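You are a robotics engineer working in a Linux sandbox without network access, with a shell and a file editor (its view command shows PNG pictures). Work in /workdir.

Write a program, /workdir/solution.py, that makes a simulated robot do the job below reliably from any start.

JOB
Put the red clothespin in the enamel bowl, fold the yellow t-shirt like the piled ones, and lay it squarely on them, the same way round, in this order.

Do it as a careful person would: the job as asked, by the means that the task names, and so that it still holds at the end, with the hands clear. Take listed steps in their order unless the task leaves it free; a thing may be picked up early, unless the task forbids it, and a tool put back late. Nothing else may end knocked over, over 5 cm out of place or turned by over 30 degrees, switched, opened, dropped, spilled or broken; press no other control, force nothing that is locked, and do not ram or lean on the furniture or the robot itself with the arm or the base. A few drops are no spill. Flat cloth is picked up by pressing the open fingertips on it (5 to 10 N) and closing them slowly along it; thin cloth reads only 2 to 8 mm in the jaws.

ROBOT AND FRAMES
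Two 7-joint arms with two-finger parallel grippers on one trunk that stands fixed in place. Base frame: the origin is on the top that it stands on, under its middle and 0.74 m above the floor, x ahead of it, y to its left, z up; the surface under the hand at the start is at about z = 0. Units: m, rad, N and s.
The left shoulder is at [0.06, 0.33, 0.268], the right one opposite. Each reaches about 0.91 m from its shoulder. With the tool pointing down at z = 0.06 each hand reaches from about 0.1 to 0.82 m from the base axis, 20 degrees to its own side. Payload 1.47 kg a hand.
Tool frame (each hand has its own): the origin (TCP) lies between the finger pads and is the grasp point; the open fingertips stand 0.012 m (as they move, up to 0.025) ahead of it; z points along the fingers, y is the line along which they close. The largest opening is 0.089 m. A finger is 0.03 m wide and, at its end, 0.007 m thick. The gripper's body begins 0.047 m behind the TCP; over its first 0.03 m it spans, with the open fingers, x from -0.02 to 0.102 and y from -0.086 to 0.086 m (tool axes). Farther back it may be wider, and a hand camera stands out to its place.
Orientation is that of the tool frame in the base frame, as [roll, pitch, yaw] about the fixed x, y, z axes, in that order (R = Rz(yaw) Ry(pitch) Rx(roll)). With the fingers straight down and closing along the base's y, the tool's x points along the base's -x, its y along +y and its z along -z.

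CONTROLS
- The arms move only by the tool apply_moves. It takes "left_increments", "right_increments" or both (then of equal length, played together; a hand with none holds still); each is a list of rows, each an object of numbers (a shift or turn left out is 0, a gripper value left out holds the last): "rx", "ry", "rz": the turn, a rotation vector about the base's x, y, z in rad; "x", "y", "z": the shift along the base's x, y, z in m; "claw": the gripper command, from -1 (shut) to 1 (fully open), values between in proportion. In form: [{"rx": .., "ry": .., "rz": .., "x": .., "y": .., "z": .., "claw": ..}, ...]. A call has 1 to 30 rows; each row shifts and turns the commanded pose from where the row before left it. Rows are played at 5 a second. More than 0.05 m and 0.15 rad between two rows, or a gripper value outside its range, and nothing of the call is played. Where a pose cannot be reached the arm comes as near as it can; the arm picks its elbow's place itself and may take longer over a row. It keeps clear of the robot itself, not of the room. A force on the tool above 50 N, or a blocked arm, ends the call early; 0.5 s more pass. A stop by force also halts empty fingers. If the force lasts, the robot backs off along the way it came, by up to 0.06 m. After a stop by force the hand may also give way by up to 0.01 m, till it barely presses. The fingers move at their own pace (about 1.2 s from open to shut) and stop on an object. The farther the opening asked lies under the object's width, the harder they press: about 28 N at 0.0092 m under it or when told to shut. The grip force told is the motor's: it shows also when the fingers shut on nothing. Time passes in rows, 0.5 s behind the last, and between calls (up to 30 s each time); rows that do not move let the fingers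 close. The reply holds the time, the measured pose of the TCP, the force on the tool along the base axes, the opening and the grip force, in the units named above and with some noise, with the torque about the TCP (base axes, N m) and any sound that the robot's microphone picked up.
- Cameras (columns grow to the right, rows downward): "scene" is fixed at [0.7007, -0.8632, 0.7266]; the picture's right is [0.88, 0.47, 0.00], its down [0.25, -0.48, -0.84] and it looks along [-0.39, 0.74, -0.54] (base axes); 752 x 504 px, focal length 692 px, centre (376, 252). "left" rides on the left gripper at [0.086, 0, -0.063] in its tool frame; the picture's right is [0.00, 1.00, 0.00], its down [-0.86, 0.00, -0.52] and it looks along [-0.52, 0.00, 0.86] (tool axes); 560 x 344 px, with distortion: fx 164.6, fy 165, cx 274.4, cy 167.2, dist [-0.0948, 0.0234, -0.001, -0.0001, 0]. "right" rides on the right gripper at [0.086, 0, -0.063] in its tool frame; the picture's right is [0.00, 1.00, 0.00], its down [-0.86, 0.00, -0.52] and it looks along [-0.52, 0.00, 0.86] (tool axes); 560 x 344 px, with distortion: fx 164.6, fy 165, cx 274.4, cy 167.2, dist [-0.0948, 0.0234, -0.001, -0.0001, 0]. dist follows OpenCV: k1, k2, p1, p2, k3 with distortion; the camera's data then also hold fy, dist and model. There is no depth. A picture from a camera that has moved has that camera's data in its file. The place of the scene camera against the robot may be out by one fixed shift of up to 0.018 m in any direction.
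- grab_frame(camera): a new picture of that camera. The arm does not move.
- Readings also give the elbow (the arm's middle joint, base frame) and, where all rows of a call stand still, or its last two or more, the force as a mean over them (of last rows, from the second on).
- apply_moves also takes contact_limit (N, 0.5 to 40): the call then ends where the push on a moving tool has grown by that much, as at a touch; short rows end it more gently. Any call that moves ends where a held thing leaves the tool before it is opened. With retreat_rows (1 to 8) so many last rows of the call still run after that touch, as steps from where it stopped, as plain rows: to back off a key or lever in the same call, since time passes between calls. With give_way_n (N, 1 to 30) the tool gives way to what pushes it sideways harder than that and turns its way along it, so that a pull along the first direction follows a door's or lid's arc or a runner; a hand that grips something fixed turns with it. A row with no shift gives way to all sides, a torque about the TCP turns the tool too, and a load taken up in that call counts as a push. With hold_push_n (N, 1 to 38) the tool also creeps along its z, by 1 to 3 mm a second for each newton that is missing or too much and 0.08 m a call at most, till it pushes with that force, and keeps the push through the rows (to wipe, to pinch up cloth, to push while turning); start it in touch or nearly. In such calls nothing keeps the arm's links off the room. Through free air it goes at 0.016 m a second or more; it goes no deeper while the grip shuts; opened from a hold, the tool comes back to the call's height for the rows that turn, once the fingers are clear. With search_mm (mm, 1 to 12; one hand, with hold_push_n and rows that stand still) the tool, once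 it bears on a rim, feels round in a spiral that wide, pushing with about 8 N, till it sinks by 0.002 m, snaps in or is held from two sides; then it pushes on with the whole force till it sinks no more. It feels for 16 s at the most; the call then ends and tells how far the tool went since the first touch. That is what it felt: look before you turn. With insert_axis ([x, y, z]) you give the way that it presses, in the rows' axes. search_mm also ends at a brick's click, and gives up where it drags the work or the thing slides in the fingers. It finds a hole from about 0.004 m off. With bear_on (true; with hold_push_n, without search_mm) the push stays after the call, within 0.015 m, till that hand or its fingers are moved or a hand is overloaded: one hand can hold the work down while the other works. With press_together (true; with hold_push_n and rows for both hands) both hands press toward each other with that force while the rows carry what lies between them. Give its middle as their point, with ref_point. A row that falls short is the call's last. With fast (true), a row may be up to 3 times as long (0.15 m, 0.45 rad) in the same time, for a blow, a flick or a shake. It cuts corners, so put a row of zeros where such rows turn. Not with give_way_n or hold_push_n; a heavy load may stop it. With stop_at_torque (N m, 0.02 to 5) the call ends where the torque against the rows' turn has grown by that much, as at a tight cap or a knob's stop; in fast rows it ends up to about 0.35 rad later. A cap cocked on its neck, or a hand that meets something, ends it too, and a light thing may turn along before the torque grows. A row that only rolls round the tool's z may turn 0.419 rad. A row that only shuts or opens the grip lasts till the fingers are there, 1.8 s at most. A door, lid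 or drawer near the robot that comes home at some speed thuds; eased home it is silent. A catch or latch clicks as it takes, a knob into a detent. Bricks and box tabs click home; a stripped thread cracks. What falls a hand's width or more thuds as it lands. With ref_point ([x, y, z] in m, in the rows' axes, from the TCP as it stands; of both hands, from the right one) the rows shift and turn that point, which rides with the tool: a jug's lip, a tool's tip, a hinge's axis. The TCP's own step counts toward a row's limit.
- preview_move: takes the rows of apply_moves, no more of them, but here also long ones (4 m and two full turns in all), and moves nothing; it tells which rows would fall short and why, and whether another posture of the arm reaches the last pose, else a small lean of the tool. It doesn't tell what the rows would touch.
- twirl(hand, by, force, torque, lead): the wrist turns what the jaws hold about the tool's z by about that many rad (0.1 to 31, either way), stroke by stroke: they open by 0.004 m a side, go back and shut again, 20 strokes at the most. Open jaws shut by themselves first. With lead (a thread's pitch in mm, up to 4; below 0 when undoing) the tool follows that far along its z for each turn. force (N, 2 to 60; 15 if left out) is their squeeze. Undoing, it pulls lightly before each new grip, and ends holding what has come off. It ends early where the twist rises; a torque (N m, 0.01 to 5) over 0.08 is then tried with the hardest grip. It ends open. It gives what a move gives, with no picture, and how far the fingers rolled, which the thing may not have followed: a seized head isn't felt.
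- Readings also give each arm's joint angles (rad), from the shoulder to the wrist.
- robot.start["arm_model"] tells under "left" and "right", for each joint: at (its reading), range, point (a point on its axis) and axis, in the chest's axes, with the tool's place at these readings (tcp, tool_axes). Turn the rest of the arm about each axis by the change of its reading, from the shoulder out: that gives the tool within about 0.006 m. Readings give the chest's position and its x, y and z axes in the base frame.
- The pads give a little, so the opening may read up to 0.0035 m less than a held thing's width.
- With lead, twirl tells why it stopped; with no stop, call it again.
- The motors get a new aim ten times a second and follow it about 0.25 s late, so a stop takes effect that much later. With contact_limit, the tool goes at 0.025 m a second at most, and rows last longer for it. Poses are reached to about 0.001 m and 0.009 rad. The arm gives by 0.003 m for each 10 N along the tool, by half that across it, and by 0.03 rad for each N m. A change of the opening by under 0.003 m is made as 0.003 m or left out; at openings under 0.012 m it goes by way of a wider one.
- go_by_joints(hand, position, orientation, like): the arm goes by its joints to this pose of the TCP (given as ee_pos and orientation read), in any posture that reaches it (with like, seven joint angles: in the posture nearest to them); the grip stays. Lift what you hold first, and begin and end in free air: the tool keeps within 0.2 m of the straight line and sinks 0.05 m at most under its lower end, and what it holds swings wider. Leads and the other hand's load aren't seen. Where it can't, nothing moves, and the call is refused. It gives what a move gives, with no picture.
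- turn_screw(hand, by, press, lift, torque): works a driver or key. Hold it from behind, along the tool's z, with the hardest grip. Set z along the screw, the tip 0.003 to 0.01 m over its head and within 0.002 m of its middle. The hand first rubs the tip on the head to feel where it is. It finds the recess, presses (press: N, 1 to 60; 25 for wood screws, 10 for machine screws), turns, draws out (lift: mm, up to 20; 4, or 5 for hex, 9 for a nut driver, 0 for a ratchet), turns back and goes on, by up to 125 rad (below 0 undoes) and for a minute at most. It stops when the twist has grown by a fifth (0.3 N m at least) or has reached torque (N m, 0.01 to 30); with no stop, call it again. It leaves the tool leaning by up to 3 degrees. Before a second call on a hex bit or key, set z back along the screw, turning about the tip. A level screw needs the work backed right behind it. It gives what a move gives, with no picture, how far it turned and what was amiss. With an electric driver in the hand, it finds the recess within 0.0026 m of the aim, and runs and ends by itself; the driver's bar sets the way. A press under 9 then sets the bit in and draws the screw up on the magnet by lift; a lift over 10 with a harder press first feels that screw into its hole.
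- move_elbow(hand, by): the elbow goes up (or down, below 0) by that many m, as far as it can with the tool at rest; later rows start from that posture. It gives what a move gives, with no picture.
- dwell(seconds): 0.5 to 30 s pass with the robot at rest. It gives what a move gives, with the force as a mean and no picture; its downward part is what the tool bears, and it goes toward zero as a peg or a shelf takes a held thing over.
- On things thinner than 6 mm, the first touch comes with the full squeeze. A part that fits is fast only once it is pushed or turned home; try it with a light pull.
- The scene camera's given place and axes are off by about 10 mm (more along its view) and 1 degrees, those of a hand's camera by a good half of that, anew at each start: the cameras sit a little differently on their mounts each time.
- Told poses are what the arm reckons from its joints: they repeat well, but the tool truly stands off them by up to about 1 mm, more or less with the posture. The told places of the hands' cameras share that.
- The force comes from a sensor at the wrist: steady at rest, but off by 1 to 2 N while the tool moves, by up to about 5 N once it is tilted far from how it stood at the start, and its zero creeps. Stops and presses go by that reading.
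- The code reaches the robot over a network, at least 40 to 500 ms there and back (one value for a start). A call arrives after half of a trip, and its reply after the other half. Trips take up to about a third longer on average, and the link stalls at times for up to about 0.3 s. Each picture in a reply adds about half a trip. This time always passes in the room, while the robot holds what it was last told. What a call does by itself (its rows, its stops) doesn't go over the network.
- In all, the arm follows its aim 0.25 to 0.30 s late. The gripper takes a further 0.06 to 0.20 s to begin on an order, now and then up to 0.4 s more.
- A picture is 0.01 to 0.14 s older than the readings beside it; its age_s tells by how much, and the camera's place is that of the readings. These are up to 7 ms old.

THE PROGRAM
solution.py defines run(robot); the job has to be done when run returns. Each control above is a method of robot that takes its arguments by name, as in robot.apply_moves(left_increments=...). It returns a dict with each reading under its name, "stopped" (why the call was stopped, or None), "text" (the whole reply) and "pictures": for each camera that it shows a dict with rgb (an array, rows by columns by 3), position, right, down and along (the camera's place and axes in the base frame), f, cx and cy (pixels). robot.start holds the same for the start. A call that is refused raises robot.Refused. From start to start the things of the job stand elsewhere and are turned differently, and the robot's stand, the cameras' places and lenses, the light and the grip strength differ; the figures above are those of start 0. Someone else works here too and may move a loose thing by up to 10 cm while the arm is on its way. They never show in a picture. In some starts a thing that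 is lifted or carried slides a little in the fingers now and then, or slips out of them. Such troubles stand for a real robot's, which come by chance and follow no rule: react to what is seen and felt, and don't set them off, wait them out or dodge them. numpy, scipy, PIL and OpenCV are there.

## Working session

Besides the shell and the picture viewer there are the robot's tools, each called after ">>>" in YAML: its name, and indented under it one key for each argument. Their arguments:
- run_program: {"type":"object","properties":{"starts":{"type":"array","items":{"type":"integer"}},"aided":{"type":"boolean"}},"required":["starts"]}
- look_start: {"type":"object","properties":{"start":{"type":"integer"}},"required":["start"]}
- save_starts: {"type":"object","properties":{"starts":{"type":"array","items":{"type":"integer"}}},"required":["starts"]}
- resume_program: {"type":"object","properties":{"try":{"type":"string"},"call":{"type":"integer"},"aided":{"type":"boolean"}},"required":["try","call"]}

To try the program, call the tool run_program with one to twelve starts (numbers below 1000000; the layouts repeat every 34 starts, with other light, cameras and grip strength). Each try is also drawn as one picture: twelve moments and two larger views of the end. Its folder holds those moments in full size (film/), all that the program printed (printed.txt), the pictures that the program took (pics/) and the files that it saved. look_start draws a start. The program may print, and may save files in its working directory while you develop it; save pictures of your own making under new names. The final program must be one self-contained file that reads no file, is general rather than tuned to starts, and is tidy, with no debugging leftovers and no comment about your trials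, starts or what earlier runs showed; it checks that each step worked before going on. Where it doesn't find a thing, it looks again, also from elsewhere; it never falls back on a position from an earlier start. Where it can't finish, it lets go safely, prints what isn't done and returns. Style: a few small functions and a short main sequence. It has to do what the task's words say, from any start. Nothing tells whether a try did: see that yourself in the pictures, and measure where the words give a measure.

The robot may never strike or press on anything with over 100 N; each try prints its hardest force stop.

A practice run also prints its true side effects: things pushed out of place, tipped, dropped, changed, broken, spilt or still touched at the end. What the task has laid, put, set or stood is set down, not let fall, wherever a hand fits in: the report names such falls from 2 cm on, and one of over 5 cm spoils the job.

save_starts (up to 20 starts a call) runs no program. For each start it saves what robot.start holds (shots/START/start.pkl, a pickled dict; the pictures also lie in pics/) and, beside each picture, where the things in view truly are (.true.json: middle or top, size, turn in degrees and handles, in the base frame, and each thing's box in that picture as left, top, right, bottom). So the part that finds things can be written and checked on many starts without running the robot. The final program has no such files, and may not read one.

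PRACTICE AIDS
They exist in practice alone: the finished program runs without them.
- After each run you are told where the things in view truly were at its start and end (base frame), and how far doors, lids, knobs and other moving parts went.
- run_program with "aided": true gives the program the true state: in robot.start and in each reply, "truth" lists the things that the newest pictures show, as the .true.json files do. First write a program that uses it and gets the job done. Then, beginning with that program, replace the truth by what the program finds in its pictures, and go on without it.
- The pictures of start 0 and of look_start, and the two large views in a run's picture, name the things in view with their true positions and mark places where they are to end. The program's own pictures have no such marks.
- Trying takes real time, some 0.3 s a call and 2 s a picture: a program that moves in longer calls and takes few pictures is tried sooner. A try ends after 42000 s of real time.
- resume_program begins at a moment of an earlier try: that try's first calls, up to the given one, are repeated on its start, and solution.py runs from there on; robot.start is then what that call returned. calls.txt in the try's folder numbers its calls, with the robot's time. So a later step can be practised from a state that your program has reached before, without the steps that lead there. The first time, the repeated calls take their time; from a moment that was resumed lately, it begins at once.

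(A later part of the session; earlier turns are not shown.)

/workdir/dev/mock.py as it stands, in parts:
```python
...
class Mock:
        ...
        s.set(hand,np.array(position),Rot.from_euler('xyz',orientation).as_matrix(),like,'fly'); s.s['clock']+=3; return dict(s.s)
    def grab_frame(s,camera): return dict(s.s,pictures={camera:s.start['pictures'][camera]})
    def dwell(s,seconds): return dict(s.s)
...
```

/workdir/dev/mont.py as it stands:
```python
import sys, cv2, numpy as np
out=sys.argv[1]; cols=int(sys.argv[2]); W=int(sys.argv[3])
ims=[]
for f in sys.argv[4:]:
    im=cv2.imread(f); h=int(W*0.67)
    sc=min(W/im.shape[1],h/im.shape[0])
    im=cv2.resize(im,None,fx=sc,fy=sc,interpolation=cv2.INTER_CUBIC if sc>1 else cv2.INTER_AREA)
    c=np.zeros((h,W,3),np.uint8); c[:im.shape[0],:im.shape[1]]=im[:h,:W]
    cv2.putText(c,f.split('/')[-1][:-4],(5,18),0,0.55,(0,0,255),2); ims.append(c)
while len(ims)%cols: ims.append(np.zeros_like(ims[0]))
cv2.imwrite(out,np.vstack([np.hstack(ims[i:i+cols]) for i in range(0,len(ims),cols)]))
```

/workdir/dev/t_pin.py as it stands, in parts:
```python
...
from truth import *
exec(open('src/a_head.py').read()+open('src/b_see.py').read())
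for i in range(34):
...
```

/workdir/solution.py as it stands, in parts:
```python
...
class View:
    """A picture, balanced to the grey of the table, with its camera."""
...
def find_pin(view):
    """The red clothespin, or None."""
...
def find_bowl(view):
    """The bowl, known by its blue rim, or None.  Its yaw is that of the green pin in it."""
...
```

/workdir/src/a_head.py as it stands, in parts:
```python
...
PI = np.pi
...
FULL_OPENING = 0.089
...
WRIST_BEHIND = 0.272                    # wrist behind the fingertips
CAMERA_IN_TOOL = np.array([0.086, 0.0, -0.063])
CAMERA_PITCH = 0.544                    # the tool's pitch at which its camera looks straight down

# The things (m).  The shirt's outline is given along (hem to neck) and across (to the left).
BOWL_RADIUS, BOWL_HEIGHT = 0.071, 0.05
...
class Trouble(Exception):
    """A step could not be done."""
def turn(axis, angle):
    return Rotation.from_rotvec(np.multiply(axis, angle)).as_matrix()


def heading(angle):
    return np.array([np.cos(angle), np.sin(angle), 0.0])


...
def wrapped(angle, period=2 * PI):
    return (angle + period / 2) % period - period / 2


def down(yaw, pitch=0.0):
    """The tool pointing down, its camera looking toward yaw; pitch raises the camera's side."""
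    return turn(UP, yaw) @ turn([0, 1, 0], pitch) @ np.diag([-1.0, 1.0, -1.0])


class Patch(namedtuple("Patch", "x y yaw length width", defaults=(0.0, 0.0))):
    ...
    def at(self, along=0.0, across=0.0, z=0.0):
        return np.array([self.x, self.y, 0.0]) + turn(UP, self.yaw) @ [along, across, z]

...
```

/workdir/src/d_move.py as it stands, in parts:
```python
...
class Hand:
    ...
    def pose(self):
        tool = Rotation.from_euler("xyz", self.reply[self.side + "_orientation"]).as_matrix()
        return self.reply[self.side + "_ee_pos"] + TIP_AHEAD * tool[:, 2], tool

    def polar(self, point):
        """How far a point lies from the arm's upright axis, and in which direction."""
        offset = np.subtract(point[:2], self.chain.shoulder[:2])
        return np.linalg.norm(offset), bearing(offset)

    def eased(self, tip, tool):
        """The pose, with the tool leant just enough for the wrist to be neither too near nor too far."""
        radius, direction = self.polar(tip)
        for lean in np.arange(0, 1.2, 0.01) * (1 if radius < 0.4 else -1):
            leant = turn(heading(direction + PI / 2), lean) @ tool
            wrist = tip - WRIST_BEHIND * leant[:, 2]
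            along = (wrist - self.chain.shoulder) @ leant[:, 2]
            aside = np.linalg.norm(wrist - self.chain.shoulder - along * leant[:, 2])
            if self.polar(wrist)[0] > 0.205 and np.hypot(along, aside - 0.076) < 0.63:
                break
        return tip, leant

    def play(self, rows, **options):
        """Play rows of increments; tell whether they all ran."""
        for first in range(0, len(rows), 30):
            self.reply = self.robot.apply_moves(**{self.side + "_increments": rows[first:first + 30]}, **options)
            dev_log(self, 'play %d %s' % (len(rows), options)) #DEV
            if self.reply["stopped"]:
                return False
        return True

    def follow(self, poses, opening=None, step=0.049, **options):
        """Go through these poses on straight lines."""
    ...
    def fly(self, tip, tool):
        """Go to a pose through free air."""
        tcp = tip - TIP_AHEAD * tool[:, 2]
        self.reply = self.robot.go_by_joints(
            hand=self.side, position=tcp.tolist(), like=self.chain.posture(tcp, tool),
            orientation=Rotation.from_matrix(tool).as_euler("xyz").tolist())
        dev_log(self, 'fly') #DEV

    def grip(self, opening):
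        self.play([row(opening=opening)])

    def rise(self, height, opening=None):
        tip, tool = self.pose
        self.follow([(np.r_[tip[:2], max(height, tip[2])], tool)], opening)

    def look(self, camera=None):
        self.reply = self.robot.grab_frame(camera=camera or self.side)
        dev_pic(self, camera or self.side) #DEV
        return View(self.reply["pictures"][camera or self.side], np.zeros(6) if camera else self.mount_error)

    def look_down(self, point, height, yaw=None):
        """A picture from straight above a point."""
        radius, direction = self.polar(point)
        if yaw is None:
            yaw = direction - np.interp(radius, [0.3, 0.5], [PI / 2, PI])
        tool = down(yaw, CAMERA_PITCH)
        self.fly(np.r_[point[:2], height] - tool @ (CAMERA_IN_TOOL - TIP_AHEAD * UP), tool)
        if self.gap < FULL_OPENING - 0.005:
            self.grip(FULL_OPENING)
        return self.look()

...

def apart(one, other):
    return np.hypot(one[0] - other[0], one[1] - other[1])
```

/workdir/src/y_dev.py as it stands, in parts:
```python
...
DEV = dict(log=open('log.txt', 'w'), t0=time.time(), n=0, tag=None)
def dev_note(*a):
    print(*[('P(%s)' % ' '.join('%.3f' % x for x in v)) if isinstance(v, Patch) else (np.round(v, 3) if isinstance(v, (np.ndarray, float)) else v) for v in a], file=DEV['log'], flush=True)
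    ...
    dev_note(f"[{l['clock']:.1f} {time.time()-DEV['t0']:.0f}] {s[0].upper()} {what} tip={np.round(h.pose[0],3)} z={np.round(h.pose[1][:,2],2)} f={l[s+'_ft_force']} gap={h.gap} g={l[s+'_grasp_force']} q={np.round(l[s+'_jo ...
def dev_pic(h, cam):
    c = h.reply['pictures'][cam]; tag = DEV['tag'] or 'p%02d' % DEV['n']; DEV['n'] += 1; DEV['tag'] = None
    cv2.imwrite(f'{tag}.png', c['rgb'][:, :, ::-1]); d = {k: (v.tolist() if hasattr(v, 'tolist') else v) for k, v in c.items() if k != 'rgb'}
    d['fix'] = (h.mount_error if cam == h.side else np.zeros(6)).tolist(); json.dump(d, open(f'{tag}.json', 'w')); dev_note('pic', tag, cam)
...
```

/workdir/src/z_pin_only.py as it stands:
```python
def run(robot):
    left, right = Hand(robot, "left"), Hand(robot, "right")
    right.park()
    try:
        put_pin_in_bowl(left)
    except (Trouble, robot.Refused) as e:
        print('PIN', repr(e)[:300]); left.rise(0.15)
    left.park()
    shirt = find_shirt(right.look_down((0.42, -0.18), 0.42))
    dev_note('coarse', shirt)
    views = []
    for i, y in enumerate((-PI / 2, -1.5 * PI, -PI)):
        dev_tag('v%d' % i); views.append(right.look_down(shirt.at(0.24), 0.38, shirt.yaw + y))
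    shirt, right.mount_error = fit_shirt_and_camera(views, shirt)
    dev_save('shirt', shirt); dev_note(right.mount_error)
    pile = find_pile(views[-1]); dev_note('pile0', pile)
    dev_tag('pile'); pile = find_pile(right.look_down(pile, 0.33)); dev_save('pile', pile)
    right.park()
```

View /workdir/view/a.png

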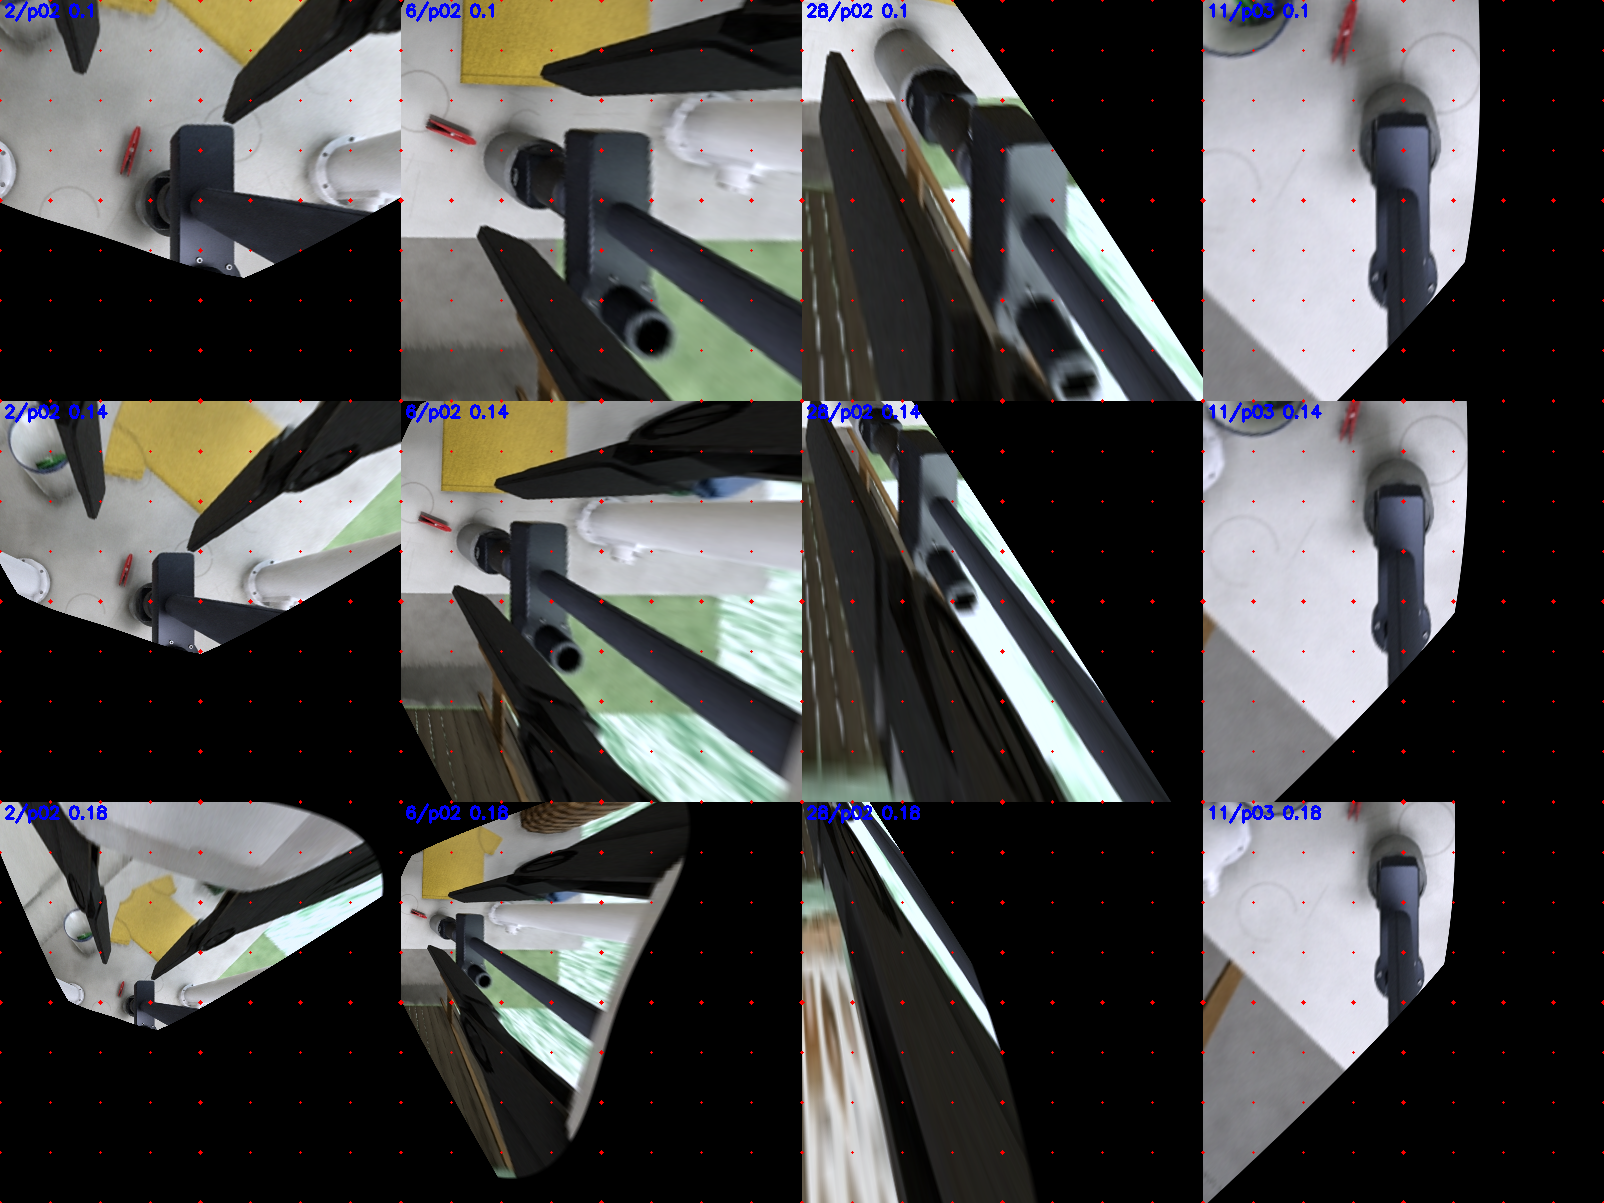

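```bash
cd /workdir; python3 - <<'E'
import re
s=open('src/a_head.py').read()
s=s.replace('''# The things (m).''','''GRIPPER_CORNERS = np.array([(x, side * y, z) for side in (-1, 0, 1) for x, y, z in
                            [(0.0, 0.075, -0.08), (-0.04, 0.06, -0.12), (0.04, 0.06, -0.12), (0.11, 0.02, -0.09)]])
POST_PLATE = (-0.1, 0.05)               # the trunk's post carries a plate from here to there along x

# The things (m).''').replace('straight down\n\nGRIPPER','straight down\nGRIPPER')
open('src/a_head.py','w').write(s)
s=open('src/d_move.py').read()
a=s.index('    def eased('); b=s.index('    def play(')
s=s[:a]+'''    def out_of_reach(self, tip, tool):
        """By how much the wrist would be too near to the shoulder or too far from it."""
        wrist = tip - WRIST_BEHIND * tool[:, 2] - self.chain.shoulder
        along = wrist @ tool[:, 2]
        stretch = np.hypot(along, np.linalg.norm(wrist - along * tool[:, 2]) - 0.076)
        return max(0.0, 0.205 - np.hypot(*wrist[:2]), stretch - 0.63)

    def cramped(self, tip, tool):
        """By how much the gripper would be too near to the post or to the arm's own foot."""
        corners = tip + GRIPPER_CORNERS @ tool.T
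        to_post = np.hypot(corners[:, 0] - np.clip(corners[:, 0], *POST_PLATE), corners[:, 1])
        to_foot = np.linalg.norm((corners - self.chain.shoulder)[:, :2], axis=1)
        return max(0.0, 0.05 - to_post.min(), 0.08 - to_foot.min())

    def eased(self, tip, tool):
        """The pose, with the tool leant in or out just enough to be in reach."""
        radius, direction = self.polar(tip)
        for lean in np.arange(0, 1.2, 0.01) * (1 if radius < 0.4 else -1):
            leant = turn(heading(direction + PI / 2), lean) @ tool
            if not self.out_of_reach(tip, leant):
                break
        return tip, leant

'''+s[b:]
a=s.index('    def look(self'); b=s.index('    def look_down(')
s=s[:a]+'''    def look(self, camera=None):
        picture = self.robot.grab_frame(camera=camera or self.side)["pictures"][camera or self.side]
        dev_pic(self, camera or self.side, picture) #DEV
        return View(picture, np.zeros(6) if camera else self.mount_error)

'''+s[b:]
s=s.replace('''    def rise(self, height, opening=None):
        tip, tool = self.pose
        self.follow([(np.r_[tip[:2], max(height, tip[2])], tool)], opening)
''','''    def back_off(self, height, opening=None):
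        """Draw back along the fingers till they are this high."""
        tip, tool = self.pose
        self.follow([above(tip, tool, max(0.0, height - tip[2]))], opening, step=0.03)
''')
s=s.replace('''def apart(one''','''def above(tip, tool, height):
    """The pose drawn back along the fingers, so that it is higher by this much."""
    return tip + tool[:, 2] * height / tool[2, 2], tool


def apart(one''')
open('src/d_move.py','w').write(s)
s=open('src/y_dev.py').read()
s=s.replace("def dev_pic(h, cam):\n    c = h.reply['pictures'][cam]; tag","def dev_pic(h, cam, c):\n    tag")
s+='''def run(robot):
    import traceback
    try: dev_run(robot)
    except Exception as e:
        dev_note(traceback.format_exc()); print('EXC', repr(e)[:200])
        if type(robot).__name__ == 'Mock': raise


'''
open('src/y_dev.py','w').write(s)
s=open('src/z_pin_only.py').read().replace('def run(','def dev_run(').replace('left.rise','left.back_off'); open('src/z_pin_only.py','w').write(s)
E
cat > src/e_pin.py <<'E'
# ---------------------------------------------------------------------------------- the clothespin

PIN_HOVER = 0.14
PIN_OPENING = 0.045


def search(hand, finder, name):
    """Find a thing from where the hand is, with the fixed camera, or from other places."""
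    found = finder(hand.look()) or finder(hand.look("scene"))
    for x, y, yaw in [(0.3, 0.1, PI), (0.3, 0.1, PI / 2), (0.3, 0.1, 0.0), (0.3, 0.1, -PI / 2)]:
        if found:
            break
        hand.fly(np.array([x, y, 0.3]), down(yaw))
        found = finder(hand.look())
    if not found:
        raise Trouble(f"the {name} was not found")
    return found


def roomy_tool(hand, tip, wish, leeway):
    """Tool axes, as upright as can be and with a yaw near wish or opposite, that fit in at this place."""
    direction = hand.polar(tip)[1]
    leans = [np.eye(3)] + [turn(heading(way * PI / 4), by) for by in (0.1, 0.2, 0.3, 0.4, 0.5) for way in range(8)]

    def cost(choice):
        off, lean = choice
        tool, roll = lean @ down(wish + off), wrapped(wish + off - direction)
        unfit = hand.out_of_reach(tip, tool) + hand.cramped(tip, tool) + (abs(roll) < 0.3)
        return (abs(wrapped(off, PI)) / leeway + abs(wrapped(roll - PI / 2)) / 3 + 100 * unfit
                + 3 * np.hypot(tool[2, 0], 1.5 * tool[2, 1]))

    offs = [half + step * leeway for half in (0, PI) for step in np.arange(-3, 3.1, 0.5)]
    off, lean = min(((off, lean) for off in offs for lean in leans), key=cost)
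    return lean @ down(wish + off)


def hover_over(hand, finder, name, across, leeway):
    """Bring the hand over a thing and follow it till it lies still.  Gives the thing and the tool's axes."""
    thing = search(hand, finder, name)
    for _ in range(6):
        tool = roomy_tool(hand, thing.at(), thing.yaw + across, leeway)
        hand.fly(*above(thing.at(), tool, PIN_HOVER))
        seen = finder(hand.look())
        if seen and apart(seen, thing) < 0.012 and abs(wrapped(seen.yaw - thing.yaw, PI)) < leeway:
            return seen, tool
        thing = seen or search(hand, finder, name)
    raise Trouble(f"the {name} could not be followed")


def holds_pin(hand):
    return 0.005 < hand.gap < 0.028


def pick_pin(hand):
    """Try once to take the red pin by its middle; tell whether it is held."""
    pin, tool = hover_over(hand, find_pin, "red clothespin", 0.0, 0.12)
    lowest = 0.002 + 0.012 * abs(tool[2, 1]) + 0.015 * abs(tool[2, 0])
    hand.follow([above(pin.at(), tool, height) for height in (0.1, 0.06)], PIN_OPENING)
    seen = find_pin(hand.look())
    if seen and apart(seen, pin) < 0.02:
        hand.follow([above(seen.at(z=lowest), tool, height) for height in (0.03, 0.0)], contact_limit=6)
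        if hand.pose[0][2] < lowest + 0.006:
            hand.grip(0.0)
    if not holds_pin(hand):
        hand.grip(PIN_OPENING)
    hand.back_off(PIN_HOVER)
    return holds_pin(hand)


def set_pin_in_bowl(hand):
    """Lay the held pin across those in the bowl.  Where the bowl is not as it was seen, look again."""
    for _ in range(4):
        bowl, tool = hover_over(hand, find_bowl, "enamel bowl", PI / 2, 0.6)
        if not holds_pin(hand):
            return
        goal = bowl.at(z=0.02)
        hand.follow([above(goal, tool, height) for height in (0.09, 0.06)])
        seen = find_bowl(hand.look())
        if seen and apart(seen, bowl) < 0.015 and hand.follow([above(goal, tool, 0.015)], contact_limit=5):
            hand.follow([above(goal, tool, -0.015)], step=0.0015, contact_limit=3)
            hand.grip(hand.gap + 0.012)
            hand.back_off(PIN_HOVER)
            return
        hand.back_off(PIN_HOVER)
    raise Trouble("the bowl could not be reached")


def put_pin_in_bowl(hand):
    for _ in range(5):
        if pick_pin(hand):
            set_pin_in_bowl(hand)
        hand.grip(FULL_OPENING)
        view = hand.look()
        pin, bowl = find_pin(view), find_bowl(view)
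        dev_note('check', pin, bowl) #DEV
        if pin and bowl and apart(pin, bowl) < BOWL_RADIUS - 0.025:
            return
    raise Trouble("the red clothespin is not in the bowl")


E
sed -i "s/return dict(s.s,pictures={camera:s.start\['pictures'\]\[camera\]})/return dict(pictures={camera:s.start['pictures'][camera]})/" dev/mock.py
cat src/{a_head,b_see,c_cloth_see,d_move,e_pin,y_dev,z_pin_only}.py > solution.py; time python3 dev/mock.py 2 6 11 16 24 2>&1 | grep -v "IK row" | cut -c1-200 | head -30
```

```text
start 2
  clock 45
start 6
  clock 45
start 11
  clock 45
start 16
  clock 45
start 24
  clock 45
real	0m8.050s
user	0m7.939s
sys	0m0.242s
```

>>> run_program:
  starts: [2,6,11,16,24,28,20,31]

```text
start 2: the program ran to its end; ended at 63 s after 51 calls; force stops 0; side effects: red clothespin is still touched; picture: runs/011_start2/film.png
truly, at the start (base frame, m): red clothespin middle [0.092, 0.059, 0.008], turned -16.0 degrees; enamel bowl middle [0.356, 0.246, 0.025], turned 114.0 degrees; yellow t-shirt middle [0.491, -0.13, 0.002], its own corners (two of the hem, then the upper outer ends) [[0.462, -0.414, 0.002], [0.213, -0.193, 0.002], [0.377, 0.123, 0.003], [0.756, -0.211, 0.003]], the middle of its top edge [0.625, 0.022, 0.002], 100% lying open; green clothespin middle [0.367, 0.251, 0.012], turned -70.0 degrees; blue clothespin middle [0.345, 0.241, 0.012], turned 122.0 degrees
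truly, at the end (base frame, m): red clothespin middle [0.251, 0.202, 0.418], turned 55.0 degrees; enamel bowl middle [0.356, 0.246, 0.025], turned 114.0 degrees; yellow t-shirt middle [0.491, -0.13, 0.002], its own corners (two of the hem, then the upper outer ends) [[0.462, -0.414, 0.002], [0.213, -0.193, 0.002], [0.377, 0.123, 0.003], [0.756, -0.211, 0.003]], the middle of its top edge [0.625, 0.022, 0.002], 100% lying open; blue clothespin middle [0.349, 0.24, 0.012], turned 122.0 degrees
PIN Trouble('the bowl could not be reached')

start 6: the program ran to its end; ended at 42 s after 29 calls; force stops 0; side effects: none; picture: runs/011_start6/film.png
truly, at the start (base frame, m): red clothespin middle [0.049, 0.111, 0.008], turned -111.0 degrees; enamel bowl middle [0.425, 0.279, 0.025], turned 1.0 degrees; yellow t-shirt middle [0.361, -0.081, 0.002], its own corners (two of the hem, then the upper outer ends) [[0.125, -0.241, 0.002], [0.135, 0.092, 0.002], [0.483, 0.168, 0.003], [0.468, -0.337, 0.003]], the middle of its top edge [0.564, -0.087, 0.002], 100% lying open; blue clothespin middle [0.424, 0.291, 0.012], turned 9.0 degrees; green clothespin middle [0.425, 0.267, 0.012], turned 177.0 degrees
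truly, at the end (base frame, m): red clothespin middle [0.428, 0.269, 0.028], turned 88.0 degrees; enamel bowl middle [0.425, 0.279, 0.025], turned 1.0 degrees; yellow t-shirt middle [0.361, -0.081, 0.002], its own corners (two of the hem, then the upper outer ends) [[0.125, -0.241, 0.002], [0.135, 0.092, 0.002], [0.483, 0.168, 0.003], [0.468, -0.337, 0.003]], the middle of its top edge [0.564, -0.087, 0.002], 100% lying open
EXC AttributeError("'NoneType' object has no attribute 'at'")

start 11: the program ran to its end; ended at 61 s after 35 calls; force stops 0; side effects: none; picture: runs/011_start11/film.png
truly, at the start (base frame, m): red clothespin middle [0.124, 0.069, 0.008], turned -15.0 degrees; enamel bowl middle [0.184, 0.198, 0.025], turned -147.0 degrees; yellow t-shirt middle [0.406, -0.114, 0.002], its own corners (two of the hem, then the upper outer ends) [[0.359, -0.396, 0.002], [0.124, -0.16, 0.002], [0.31, 0.145, 0.003], [0.665, -0.213, 0.003]], the middle of its top edge [0.55, 0.028, 0.002], 100% lying open; blue clothespin middle [0.191, 0.188, 0.012], turned -139.0 degrees; green clothespin middle [0.178, 0.208, 0.012], turned 29.0 degrees; folded blue t-shirt middle [0.636, -0.456, 0.031], turned -13.0 degrees; folded green t-shirt middle [0.648, -0.45, 0.01], turned -16.0 degrees
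truly, at the end (base frame, m): red clothespin middle [0.187, 0.196, 0.028], turned 119.0 degrees; enamel bowl middle [0.184, 0.198, 0.025], turned -147.0 degrees; yellow t-shirt middle [0.406, -0.114, 0.002], its own corners (two of the hem, then the upper outer ends) [[0.359, -0.396, 0.002], [0.124, -0.16, 0.002], [0.31, 0.145, 0.003], [0.665, -0.213, 0.003]], the middle of its top edge [0.55, 0.028, 0.002], 100% lying open; blue clothespin middle [0.191, 0.188, 0.012], turned -139.0 degrees; green clothespin middle [0.178, 0.208, 0.012], turned 29.0 degrees

start 16: the program ran to its end; ended at 57 s after 35 calls; force stops 0; side effects: none; picture: runs/011_start16/film.png
truly, at the start (base frame, m): red clothespin middle [0.199, 0.316, 0.008], turned 79.0 degrees; enamel bowl middle [0.473, 0.37, 0.025], turned -21.0 degrees; yellow t-shirt middle [0.364, -0.104, 0.002], its own corners (two of the hem, then the upper outer ends) [[0.114, -0.241, 0.002], [0.154, 0.089, 0.002], [0.508, 0.133, 0.003], [0.448, -0.368, 0.003]], the middle of its top edge [0.565, -0.128, 0.002], 100% lying open; blue clothespin middle [0.478, 0.381, 0.012], turned -13.0 degrees; green clothespin middle [0.469, 0.359, 0.012], turned 155.0 degrees
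truly, at the end (base frame, m): red clothespin middle [0.475, 0.368, 0.028], turned 62.0 degrees; enamel bowl middle [0.473, 0.37, 0.025], turned -21.0 degrees; yellow t-shirt middle [0.364, -0.104, 0.002], its own corners (two of the hem, then the upper outer ends) [[0.114, -0.241, 0.002], [0.154, 0.089, 0.002], [0.508, 0.133, 0.003], [0.448, -0.368, 0.003]], the middle of its top edge [0.565, -0.128, 0.002], 100% lying open; folded blue t-shirt middle [0.302, -0.488, 0.031], turned -57.0 degrees; folded green t-shirt middle [0.314, -0.492, 0.01], turned -59.0 degrees

start 24: the program ran to its end; ended at 55 s after 38 calls; force stops 0; side effects: none; picture: runs/011_start24/film.png
truly, at the start (base frame, m): red clothespin middle [0.174, 0.26, 0.008], turned 31.0 degrees; enamel bowl middle [0.497, 0.259, 0.025], turned -62.0 degrees; yellow t-shirt middle [0.295, -0.113, 0.002], its own corners (two of the hem, then the upper outer ends) [[0.037, -0.235, 0.002], [0.097, 0.092, 0.002], [0.454, 0.114, 0.003], [0.362, -0.382, 0.003]], the middle of its top edge [0.494, -0.15, 0.002], 100% lying open; green clothespin middle [0.486, 0.253, 0.012], turned 114.0 degrees; blue clothespin middle [0.507, 0.264, 0.012], turned -54.0 degrees
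truly, at the end (base frame, m): red clothespin middle [0.498, 0.259, 0.028], turned 24.0 degrees; enamel bowl middle [0.497, 0.259, 0.025], turned -62.0 degrees; yellow t-shirt middle [0.295, -0.113, 0.002], its own corners (two of the hem, then the upper outer ends) [[0.037, -0.235, 0.002], [0.097, 0.092, 0.002], [0.454, 0.114, 0.003], [0.362, -0.382, 0.003]], the middle of its top edge [0.494, -0.15, 0.002], 100% lying open; folded blue t-shirt middle [0.198, -0.586, 0.031], turned -101.0 degrees

start 28: the program ran to its end; ended at 65 s after 39 calls; force stops 0; side effects: none; picture: runs/011_start28/film.png
truly, at the start (base frame, m): red clothespin middle [0.186, 0.206, 0.008], turned -12.0 degrees; enamel bowl middle [0.409, 0.405, 0.025], turned 70.0 degrees; yellow t-shirt middle [0.34, -0.067, 0.002], its own corners (two of the hem, then the upper outer ends) [[0.077, -0.177, 0.002], [0.152, 0.147, 0.002], [0.509, 0.152, 0.003], [0.395, -0.339, 0.003]], the middle of its top edge [0.537, -0.113, 0.002], 100% lying open; green clothespin middle [0.421, 0.401, 0.012], turned -114.0 degrees; blue clothespin middle [0.398, 0.409, 0.012], turned 78.0 degrees
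truly, at the end (base frame, m): red clothespin middle [0.418, 0.403, 0.028], turned 158.0 degrees; enamel bowl middle [0.409, 0.405, 0.025], turned 70.0 degrees; yellow t-shirt middle [0.34, -0.067, 0.002], its own corners (two of the hem, then the upper outer ends) [[0.077, -0.177, 0.002], [0.152, 0.147, 0.002], [0.509, 0.152, 0.003], [0.395, -0.339, 0.003]], the middle of its top edge [0.537, -0.113, 0.002], 100% lying open; folded blue t-shirt middle [0.317, -0.549, 0.031], turned -116.0 degrees

start 20: the program ran to its end; ended at 61 s after 37 calls; force stops 0; side effects: none; picture: runs/011_start20/film.png
truly, at the start (base frame, m): red clothespin middle [0.2, 0.012, 0.008], turned -146.0 degrees; enamel bowl middle [0.227, 0.272, 0.025], turned 105.0 degrees; yellow t-shirt middle [0.504, -0.158, 0.002], its own corners (two of the hem, then the upper outer ends) [[0.456, -0.44, 0.002], [0.222, -0.202, 0.002], [0.408, 0.102, 0.003], [0.762, -0.258, 0.003]], the middle of its top edge [0.648, -0.016, 0.002], 100% lying open; green clothespin middle [0.239, 0.276, 0.012], turned -79.0 degrees; blue clothespin middle [0.216, 0.269, 0.012], turned 113.0 degrees; folded blue t-shirt middle [0.692, -0.55, 0.031], turned -33.0 degrees; folded green t-shirt middle [0.7, -0.54, 0.01], turned -35.0 degrees
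truly, at the end (base frame, m): red clothespin middle [0.226, 0.265, 0.028], turned -170.0 degrees; enamel bowl middle [0.227, 0.272, 0.025], turned 105.0 degrees; yellow t-shirt middle [0.504, -0.158, 0.002], its own corners (two of the hem, then the upper outer ends) [[0.456, -0.44, 0.002], [0.222, -0.202, 0.002], [0.408, 0.102, 0.003], [0.762, -0.258, 0.003]], the middle of its top edge [0.648, -0.016, 0.002], 100% lying open; blue clothespin middle [0.216, 0.269, 0.012], turned 113.0 degrees; green clothespin middle [0.239, 0.276, 0.012], turned -79.0 degrees

start 31: the program ran to its end; ended at 38 s after 28 calls; force stops 0; side effects: none; picture: runs/011_start31/film.png
truly, at the start (base frame, m): red clothespin middle [0.317, 0.237, 0.008], turned 171.0 degrees; enamel bowl middle [0.168, 0.5, 0.025], turned 102.0 degrees; yellow t-shirt middle [0.368, -0.015, 0.002], its own corners (two of the hem, then the upper outer ends) [[0.135, -0.18, 0.002], [0.138, 0.153, 0.002], [0.485, 0.236, 0.003], [0.481, -0.268, 0.003]], the middle of its top edge [0.571, -0.016, 0.002], 100% lying open; green clothespin middle [0.18, 0.502, 0.012], turned -82.0 degrees; blue clothespin middle [0.157, 0.497, 0.012], turned 110.0 degrees
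truly, at the end (base frame, m): red clothespin middle [0.165, 0.504, 0.028], turned -173.0 degrees; enamel bowl middle [0.168, 0.5, 0.025], turned 102.0 degrees; yellow t-shirt middle [0.368, -0.015, 0.002], its own corners (two of the hem, then the upper outer ends) [[0.135, -0.18, 0.002], [0.138, 0.153, 0.002], [0.485, 0.236, 0.003], [0.481, -0.268, 0.003]], the middle of its top edge [0.571, -0.016, 0.002], 100% lying open; folded blue t-shirt middle [0.346, -0.419, 0.031], turned -57.0 degrees
EXC Refused('it found no way there; nothing moved')
```

```bash
cd /workdir; sed -n 4,26p runs/011_start2/log.txt | cut -c1-250; echo; grep -A30 check runs/011_start31/log.txt | cut -c1-170 | head -22; echo; sed -n 4,24p runs/011_start24/log.txt | cut -c1-220;  python3 dev/mont.py view/a.png 3 600 runs/011_start2/p0{6,7}.png runs/011_start6/$(ls runs/011_start6 | grep 'p.*png' | tail -1) runs/011_start{11,24,28}/pile.png
```

```text
[4.7 19] L fly tip=[0.154 0.058 0.14 ] z=[-0.47  0.   -0.88] f=[0.0, 0.0, 0.1] gap=0.0888 g=0.0 q=[ 0.9 -0.3  0.   2.5  0.4  1.2 -2.8] 
pic p02 left
[6.6 27] L play 2 {} tip=[0.122 0.057 0.06 ] z=[-0.48  0.   -0.88] f=[-0.2, -0.2, -0.2] gap=0.0451 g=0.1 q=[ 1.  -0.1  0.1  2.7  0.5  1.  -2.8] 
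pic p03 left
[9.8 38] L play 2 {'contact_limit': 6} tip=[0.089 0.057 0.011] z=[-0.48 -0.   -0.88] f=[-0.1, -0.1, -0.1] gap=0.0451 g=0.1 q=[ 1.  -0.   0.1  2.8  0.7  0.8 -2.9] 
[11.4 46] L play 1 {} tip=[0.089 0.057 0.011] z=[-0.48 -0.   -0.88] f=[-0.1, -0.5, 0.4] gap=0.0149 g=28.3 q=[ 1.  -0.   0.1  2.8  0.7  0.8 -2.9] 
[13.1 52] L play 5 {} tip=[0.16  0.058 0.14 ] z=[-0.48 -0.   -0.88] f=[0.0, -0.3, -0.3] gap=0.0149 g=27.9 q=[ 0.9 -0.3  0.   2.5  0.4  1.2 -2.8] 
pic p04 left
[14.9 62] L fly tip=[0.356 0.244 0.14 ] z=[ 0.  0. -1.] f=[-0.1, -0.3, -0.2] gap=0.0149 g=27.4 q=[ 0.3 -0.5 -0.   2.7 -0.   0.9 -2.5] 
pic p05 left
[16.2 70] L play 2 {} tip=[0.354 0.244 0.08 ] z=[ 0. -0. -1.] f=[0.0, -0.1, -0.3] gap=0.0149 g=28.2 q=[ 0.3 -0.3 -0.   2.8 -0.   0.7 -2.5] 
pic p06 left
[19.0 84] L play 1 {'contact_limit': 5} tip=[0.354 0.243 0.039] z=[-0. -0. -1.] f=[-0.4, -0.2, 1.2] gap=0.0149 g=27.6 q=[ 0.3 -0.2 -0.   2.8 -0.   0.5 -2.5] STOP:stopped in row 1 (left hand): the force on the tool changed by as much as was asked; the
[20.4 90] L play 4 {} tip=[0.354 0.244 0.14 ] z=[ 0. -0. -1.] f=[0.1, 0.1, -0.5] gap=0.0149 g=28.1 q=[ 0.3 -0.5 -0.   2.7 -0.   0.9 -2.5] 
pic p07 left
[21.6 97] L fly tip=[0.354 0.244 0.14 ] z=[-0.  0. -1.] f=[0.0, -0.1, -0.4] gap=0.0149 g=27.0 q=[ 0.3 -0.5 -0.   2.7 -0.   0.9 -2.5] 
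pic p08 left
[23.1 106] L play 2 {} tip=[0.353 0.245 0.08 ] z=[-0.  0. -1.] f=[0.1, -0.1, -0.3] gap=0.0149 g=28.0 q=[ 0.3 -0.4 -0.   2.8 -0.   0.7 -2.5] 
pic p09 left
[25.9 120] L play 1 {'contact_limit': 5} tip=[0.354 0.244 0.039] z=[-0.  0. -1.] f=[-0.2, -0.2, 0.9] gap=0.0149 g=27.3 q=[ 0.3 -0.2 -0.   2.8 -0.   0.5 -2.5] STOP:stopped in row 1 (left hand): the force on the tool changed by as much as was asked; th
[27.4 128] L play 4 {} tip=[0.354 0.244 0.14 ] z=[ 0.  0. -1.] f=[0.1, -0.2, -0.1] gap=0.0149 g=27.8 q=[ 0.3 -0.5 -0.   2.7 -0.   0.9 -2.4] 
pic p10 left
[28.6 134] L fly tip=[0.356 0.243 0.14 ] z=[ 0.  0. -1.] f=[0.0, -0.1, -0.2] gap=0.0149 g=27.5 q=[ 0.3 -0.5 -0.   2.7 -0.   0.9 -2.5] 

check P(0.156 0.509 -3.034 0.090 0.018) P(0.168 0.506 0.000 0.000 0.000)
[34.6 148] L fly tip=[0.25 0.2  0.42] z=[ 0.  0. -1.] f=[0.0, -0.4, 0.2] gap=0.0888 g=0.1 q=[ 0.6 -0.7 -0.   2.  -0.   1.8 -1.6] 
[36.2 153] R fly tip=[ 0.411 -0.207  0.3  ] z=[ 0.15  0.49 -0.86] f=[0.2, 0.2, 0.5] gap=0.0888 g=0.1 q=[ 0.  -0.6 -0.   2.4  0.6  1.2 -1.4] 
pic p08 right
coarse P(0.140 -0.019 0.005 0.000 0.000)
[38.1 160] R fly tip=[ 0.38  -0.045  0.26 ] z=[-0.    0.51 -0.86] f=[-0.3, 0.0, 0.5] gap=0.0888 g=0.0 q=[ 0.5 -0.4  0.   2.4  0.6  1.  -1.4] 
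pic v0 right
Traceback (most recent call last):
  File "solution.py", line 525, in run
    try: dev_run(robot)
         ~~~~~~~^^^^^^^
  File "solution.py", line 543, in dev_run
    dev_tag('v%d' % i); views.append(right.look_down(shirt.at(0.24), 0.38, shirt.yaw + y))
                                     ~~~~~~~~~~~~~~~^^^^^^^^^^^^^^^^^^^^^^^^^^^^^^^^^^^^^
  File "solution.py", line 379, in look_down
    self.fly(np.r_[point[:2], height] - tool @ (CAMERA_IN_TOOL - TIP_AHEAD * UP), tool)
    ~~~~~~~~^^^^^^^^^^^^^^^^^^^^^^^^^^^^^^^^^^^^^^^^^^^^^^^^^^^^^^^^^^^^^^^^^^^^^^^^^^^
  File "solution.py", line 355, in fly
    self.reply = self.robot.go_by_joints(
                 ~~~~~~~~~~~~~~~~~~~~~~~^

[5.2 21] L fly tip=[0.227 0.309 0.14 ] z=[-0.29  0.   -0.96] f=[0.9, -0.6, 0.6] gap=0.0887 g=0.0 q=[ 0.1 -0.8  0.   2.8  0.   1.4 -2.5] 
pic p02 left
[6.8 27] L fly tip=[0.215 0.264 0.14 ] z=[-0.3   0.   -0.95] f=[0.9, -0.4, 0.6] gap=0.0887 g=0.0 q=[ 0.3 -0.8 -0.   2.8  0.1  1.4 -2.3] 
pic p03 left
[8.9 35] L play 2 {} tip=[0.19  0.261 0.06 ] z=[-0.29 -0.   -0.96] f=[0.6, -0.8, 0.7] gap=0.0452 g=0.1 q=[ 0.3 -0.7 -0.   3.1  0.1  1.1 -2.3] 
pic p04 left
[12.2 47] L play 2 {'contact_limit': 6} tip=[0.171 0.261 0.007] z=[-0.29 -0.   -0.96] f=[0.8, -0.7, 0.8] gap=0.0452 g=0.1 q=[ 0.2 -0.6  0.2  3.2  0.3  0.8 -2.5] 
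[14.0 54] L play 1 {} tip=[0.171 0.261 0.007] z=[-0.29 -0.   -0.96] f=[0.9, -0.9, 1.2] gap=0.0156 g=28.0 q=[ 0.2 -0.6  0.2  3.2  0.3  0.8 -2.5] 
[15.8 62] L play 5 {} tip=[0.211 0.261 0.141] z=[-0.29 -0.   -0.96] f=[0.8, -0.8, 0.4] gap=0.0156 g=27.7 q=[ 0.1 -0.8  0.2  2.8  0.2  1.4 -2.4] 
pic p05 left
pic p06 scene
[18.7 78] L fly tip=[0.516 0.304 0.14 ] z=[-0. -0. -1.] f=[-0.1, 0.0, 0.0] gap=0.0156 g=28.3 q=[ 0.   0.   0.   2.2 -0.   0.9 -2.7] 
pic p07 left
[20.3 86] L fly tip=[0.494 0.261 0.14 ] z=[-0. -0. -1.] f=[0.2, -0.1, -0.1] gap=0.0156 g=27.9 q=[ 0.1 -0.   0.1  2.3  0.   0.9 -2.6] 
pic p08 left
[21.8 94] L play 2 {} tip=[0.494 0.261 0.08 ] z=[ 0.  0. -1.] f=[0.0, 0.0, -0.1] gap=0.0156 g=28.5 q=[ 0.1  0.1  0.1  2.3 -0.   0.7 -2.6] 
pic p09 left
[24.8 109] L play 1 {'contact_limit': 5} tip=[0.494 0.26  0.035] z=[ 0.  0. -1.] f=[0.0, -0.2, 0.0] gap=0.0156 g=27.7 q=[ 0.2  0.2  0.   2.4 -0.   0.6 -2.6] 
[26.5 116] L play 21 {'contact_limit': 3} tip=[0.494 0.26  0.032] z=[ 0.  0. -1.] f=[0.1, 0.0, 0.0] gap=0.0153 g=27.9 q=[ 0.2  0.2  0.   2.4 -0.   0.6 -2.6] STOP:stopped in row 5 (left hand): the force on the tool change
[27.8 121] L play 1 {} tip=[0.494 0.259 0.032] z=[ 0.  0. -1.] f=[0.1, 0.1, 0.0] gap=0.0272 g=0.0 q=[ 0.2  0.2  0.   2.4 -0.   0.6 -2.6] 
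[29.4 128] L play 4 {} tip=[0.494 0.259 0.14 ] z=[ 0.  0. -1.] f=[0.1, -0.1, -0.1] gap=0.0272 g=0.1 q=[ 0.1 -0.   0.   2.3 -0.   0.9 -2.6] 
```

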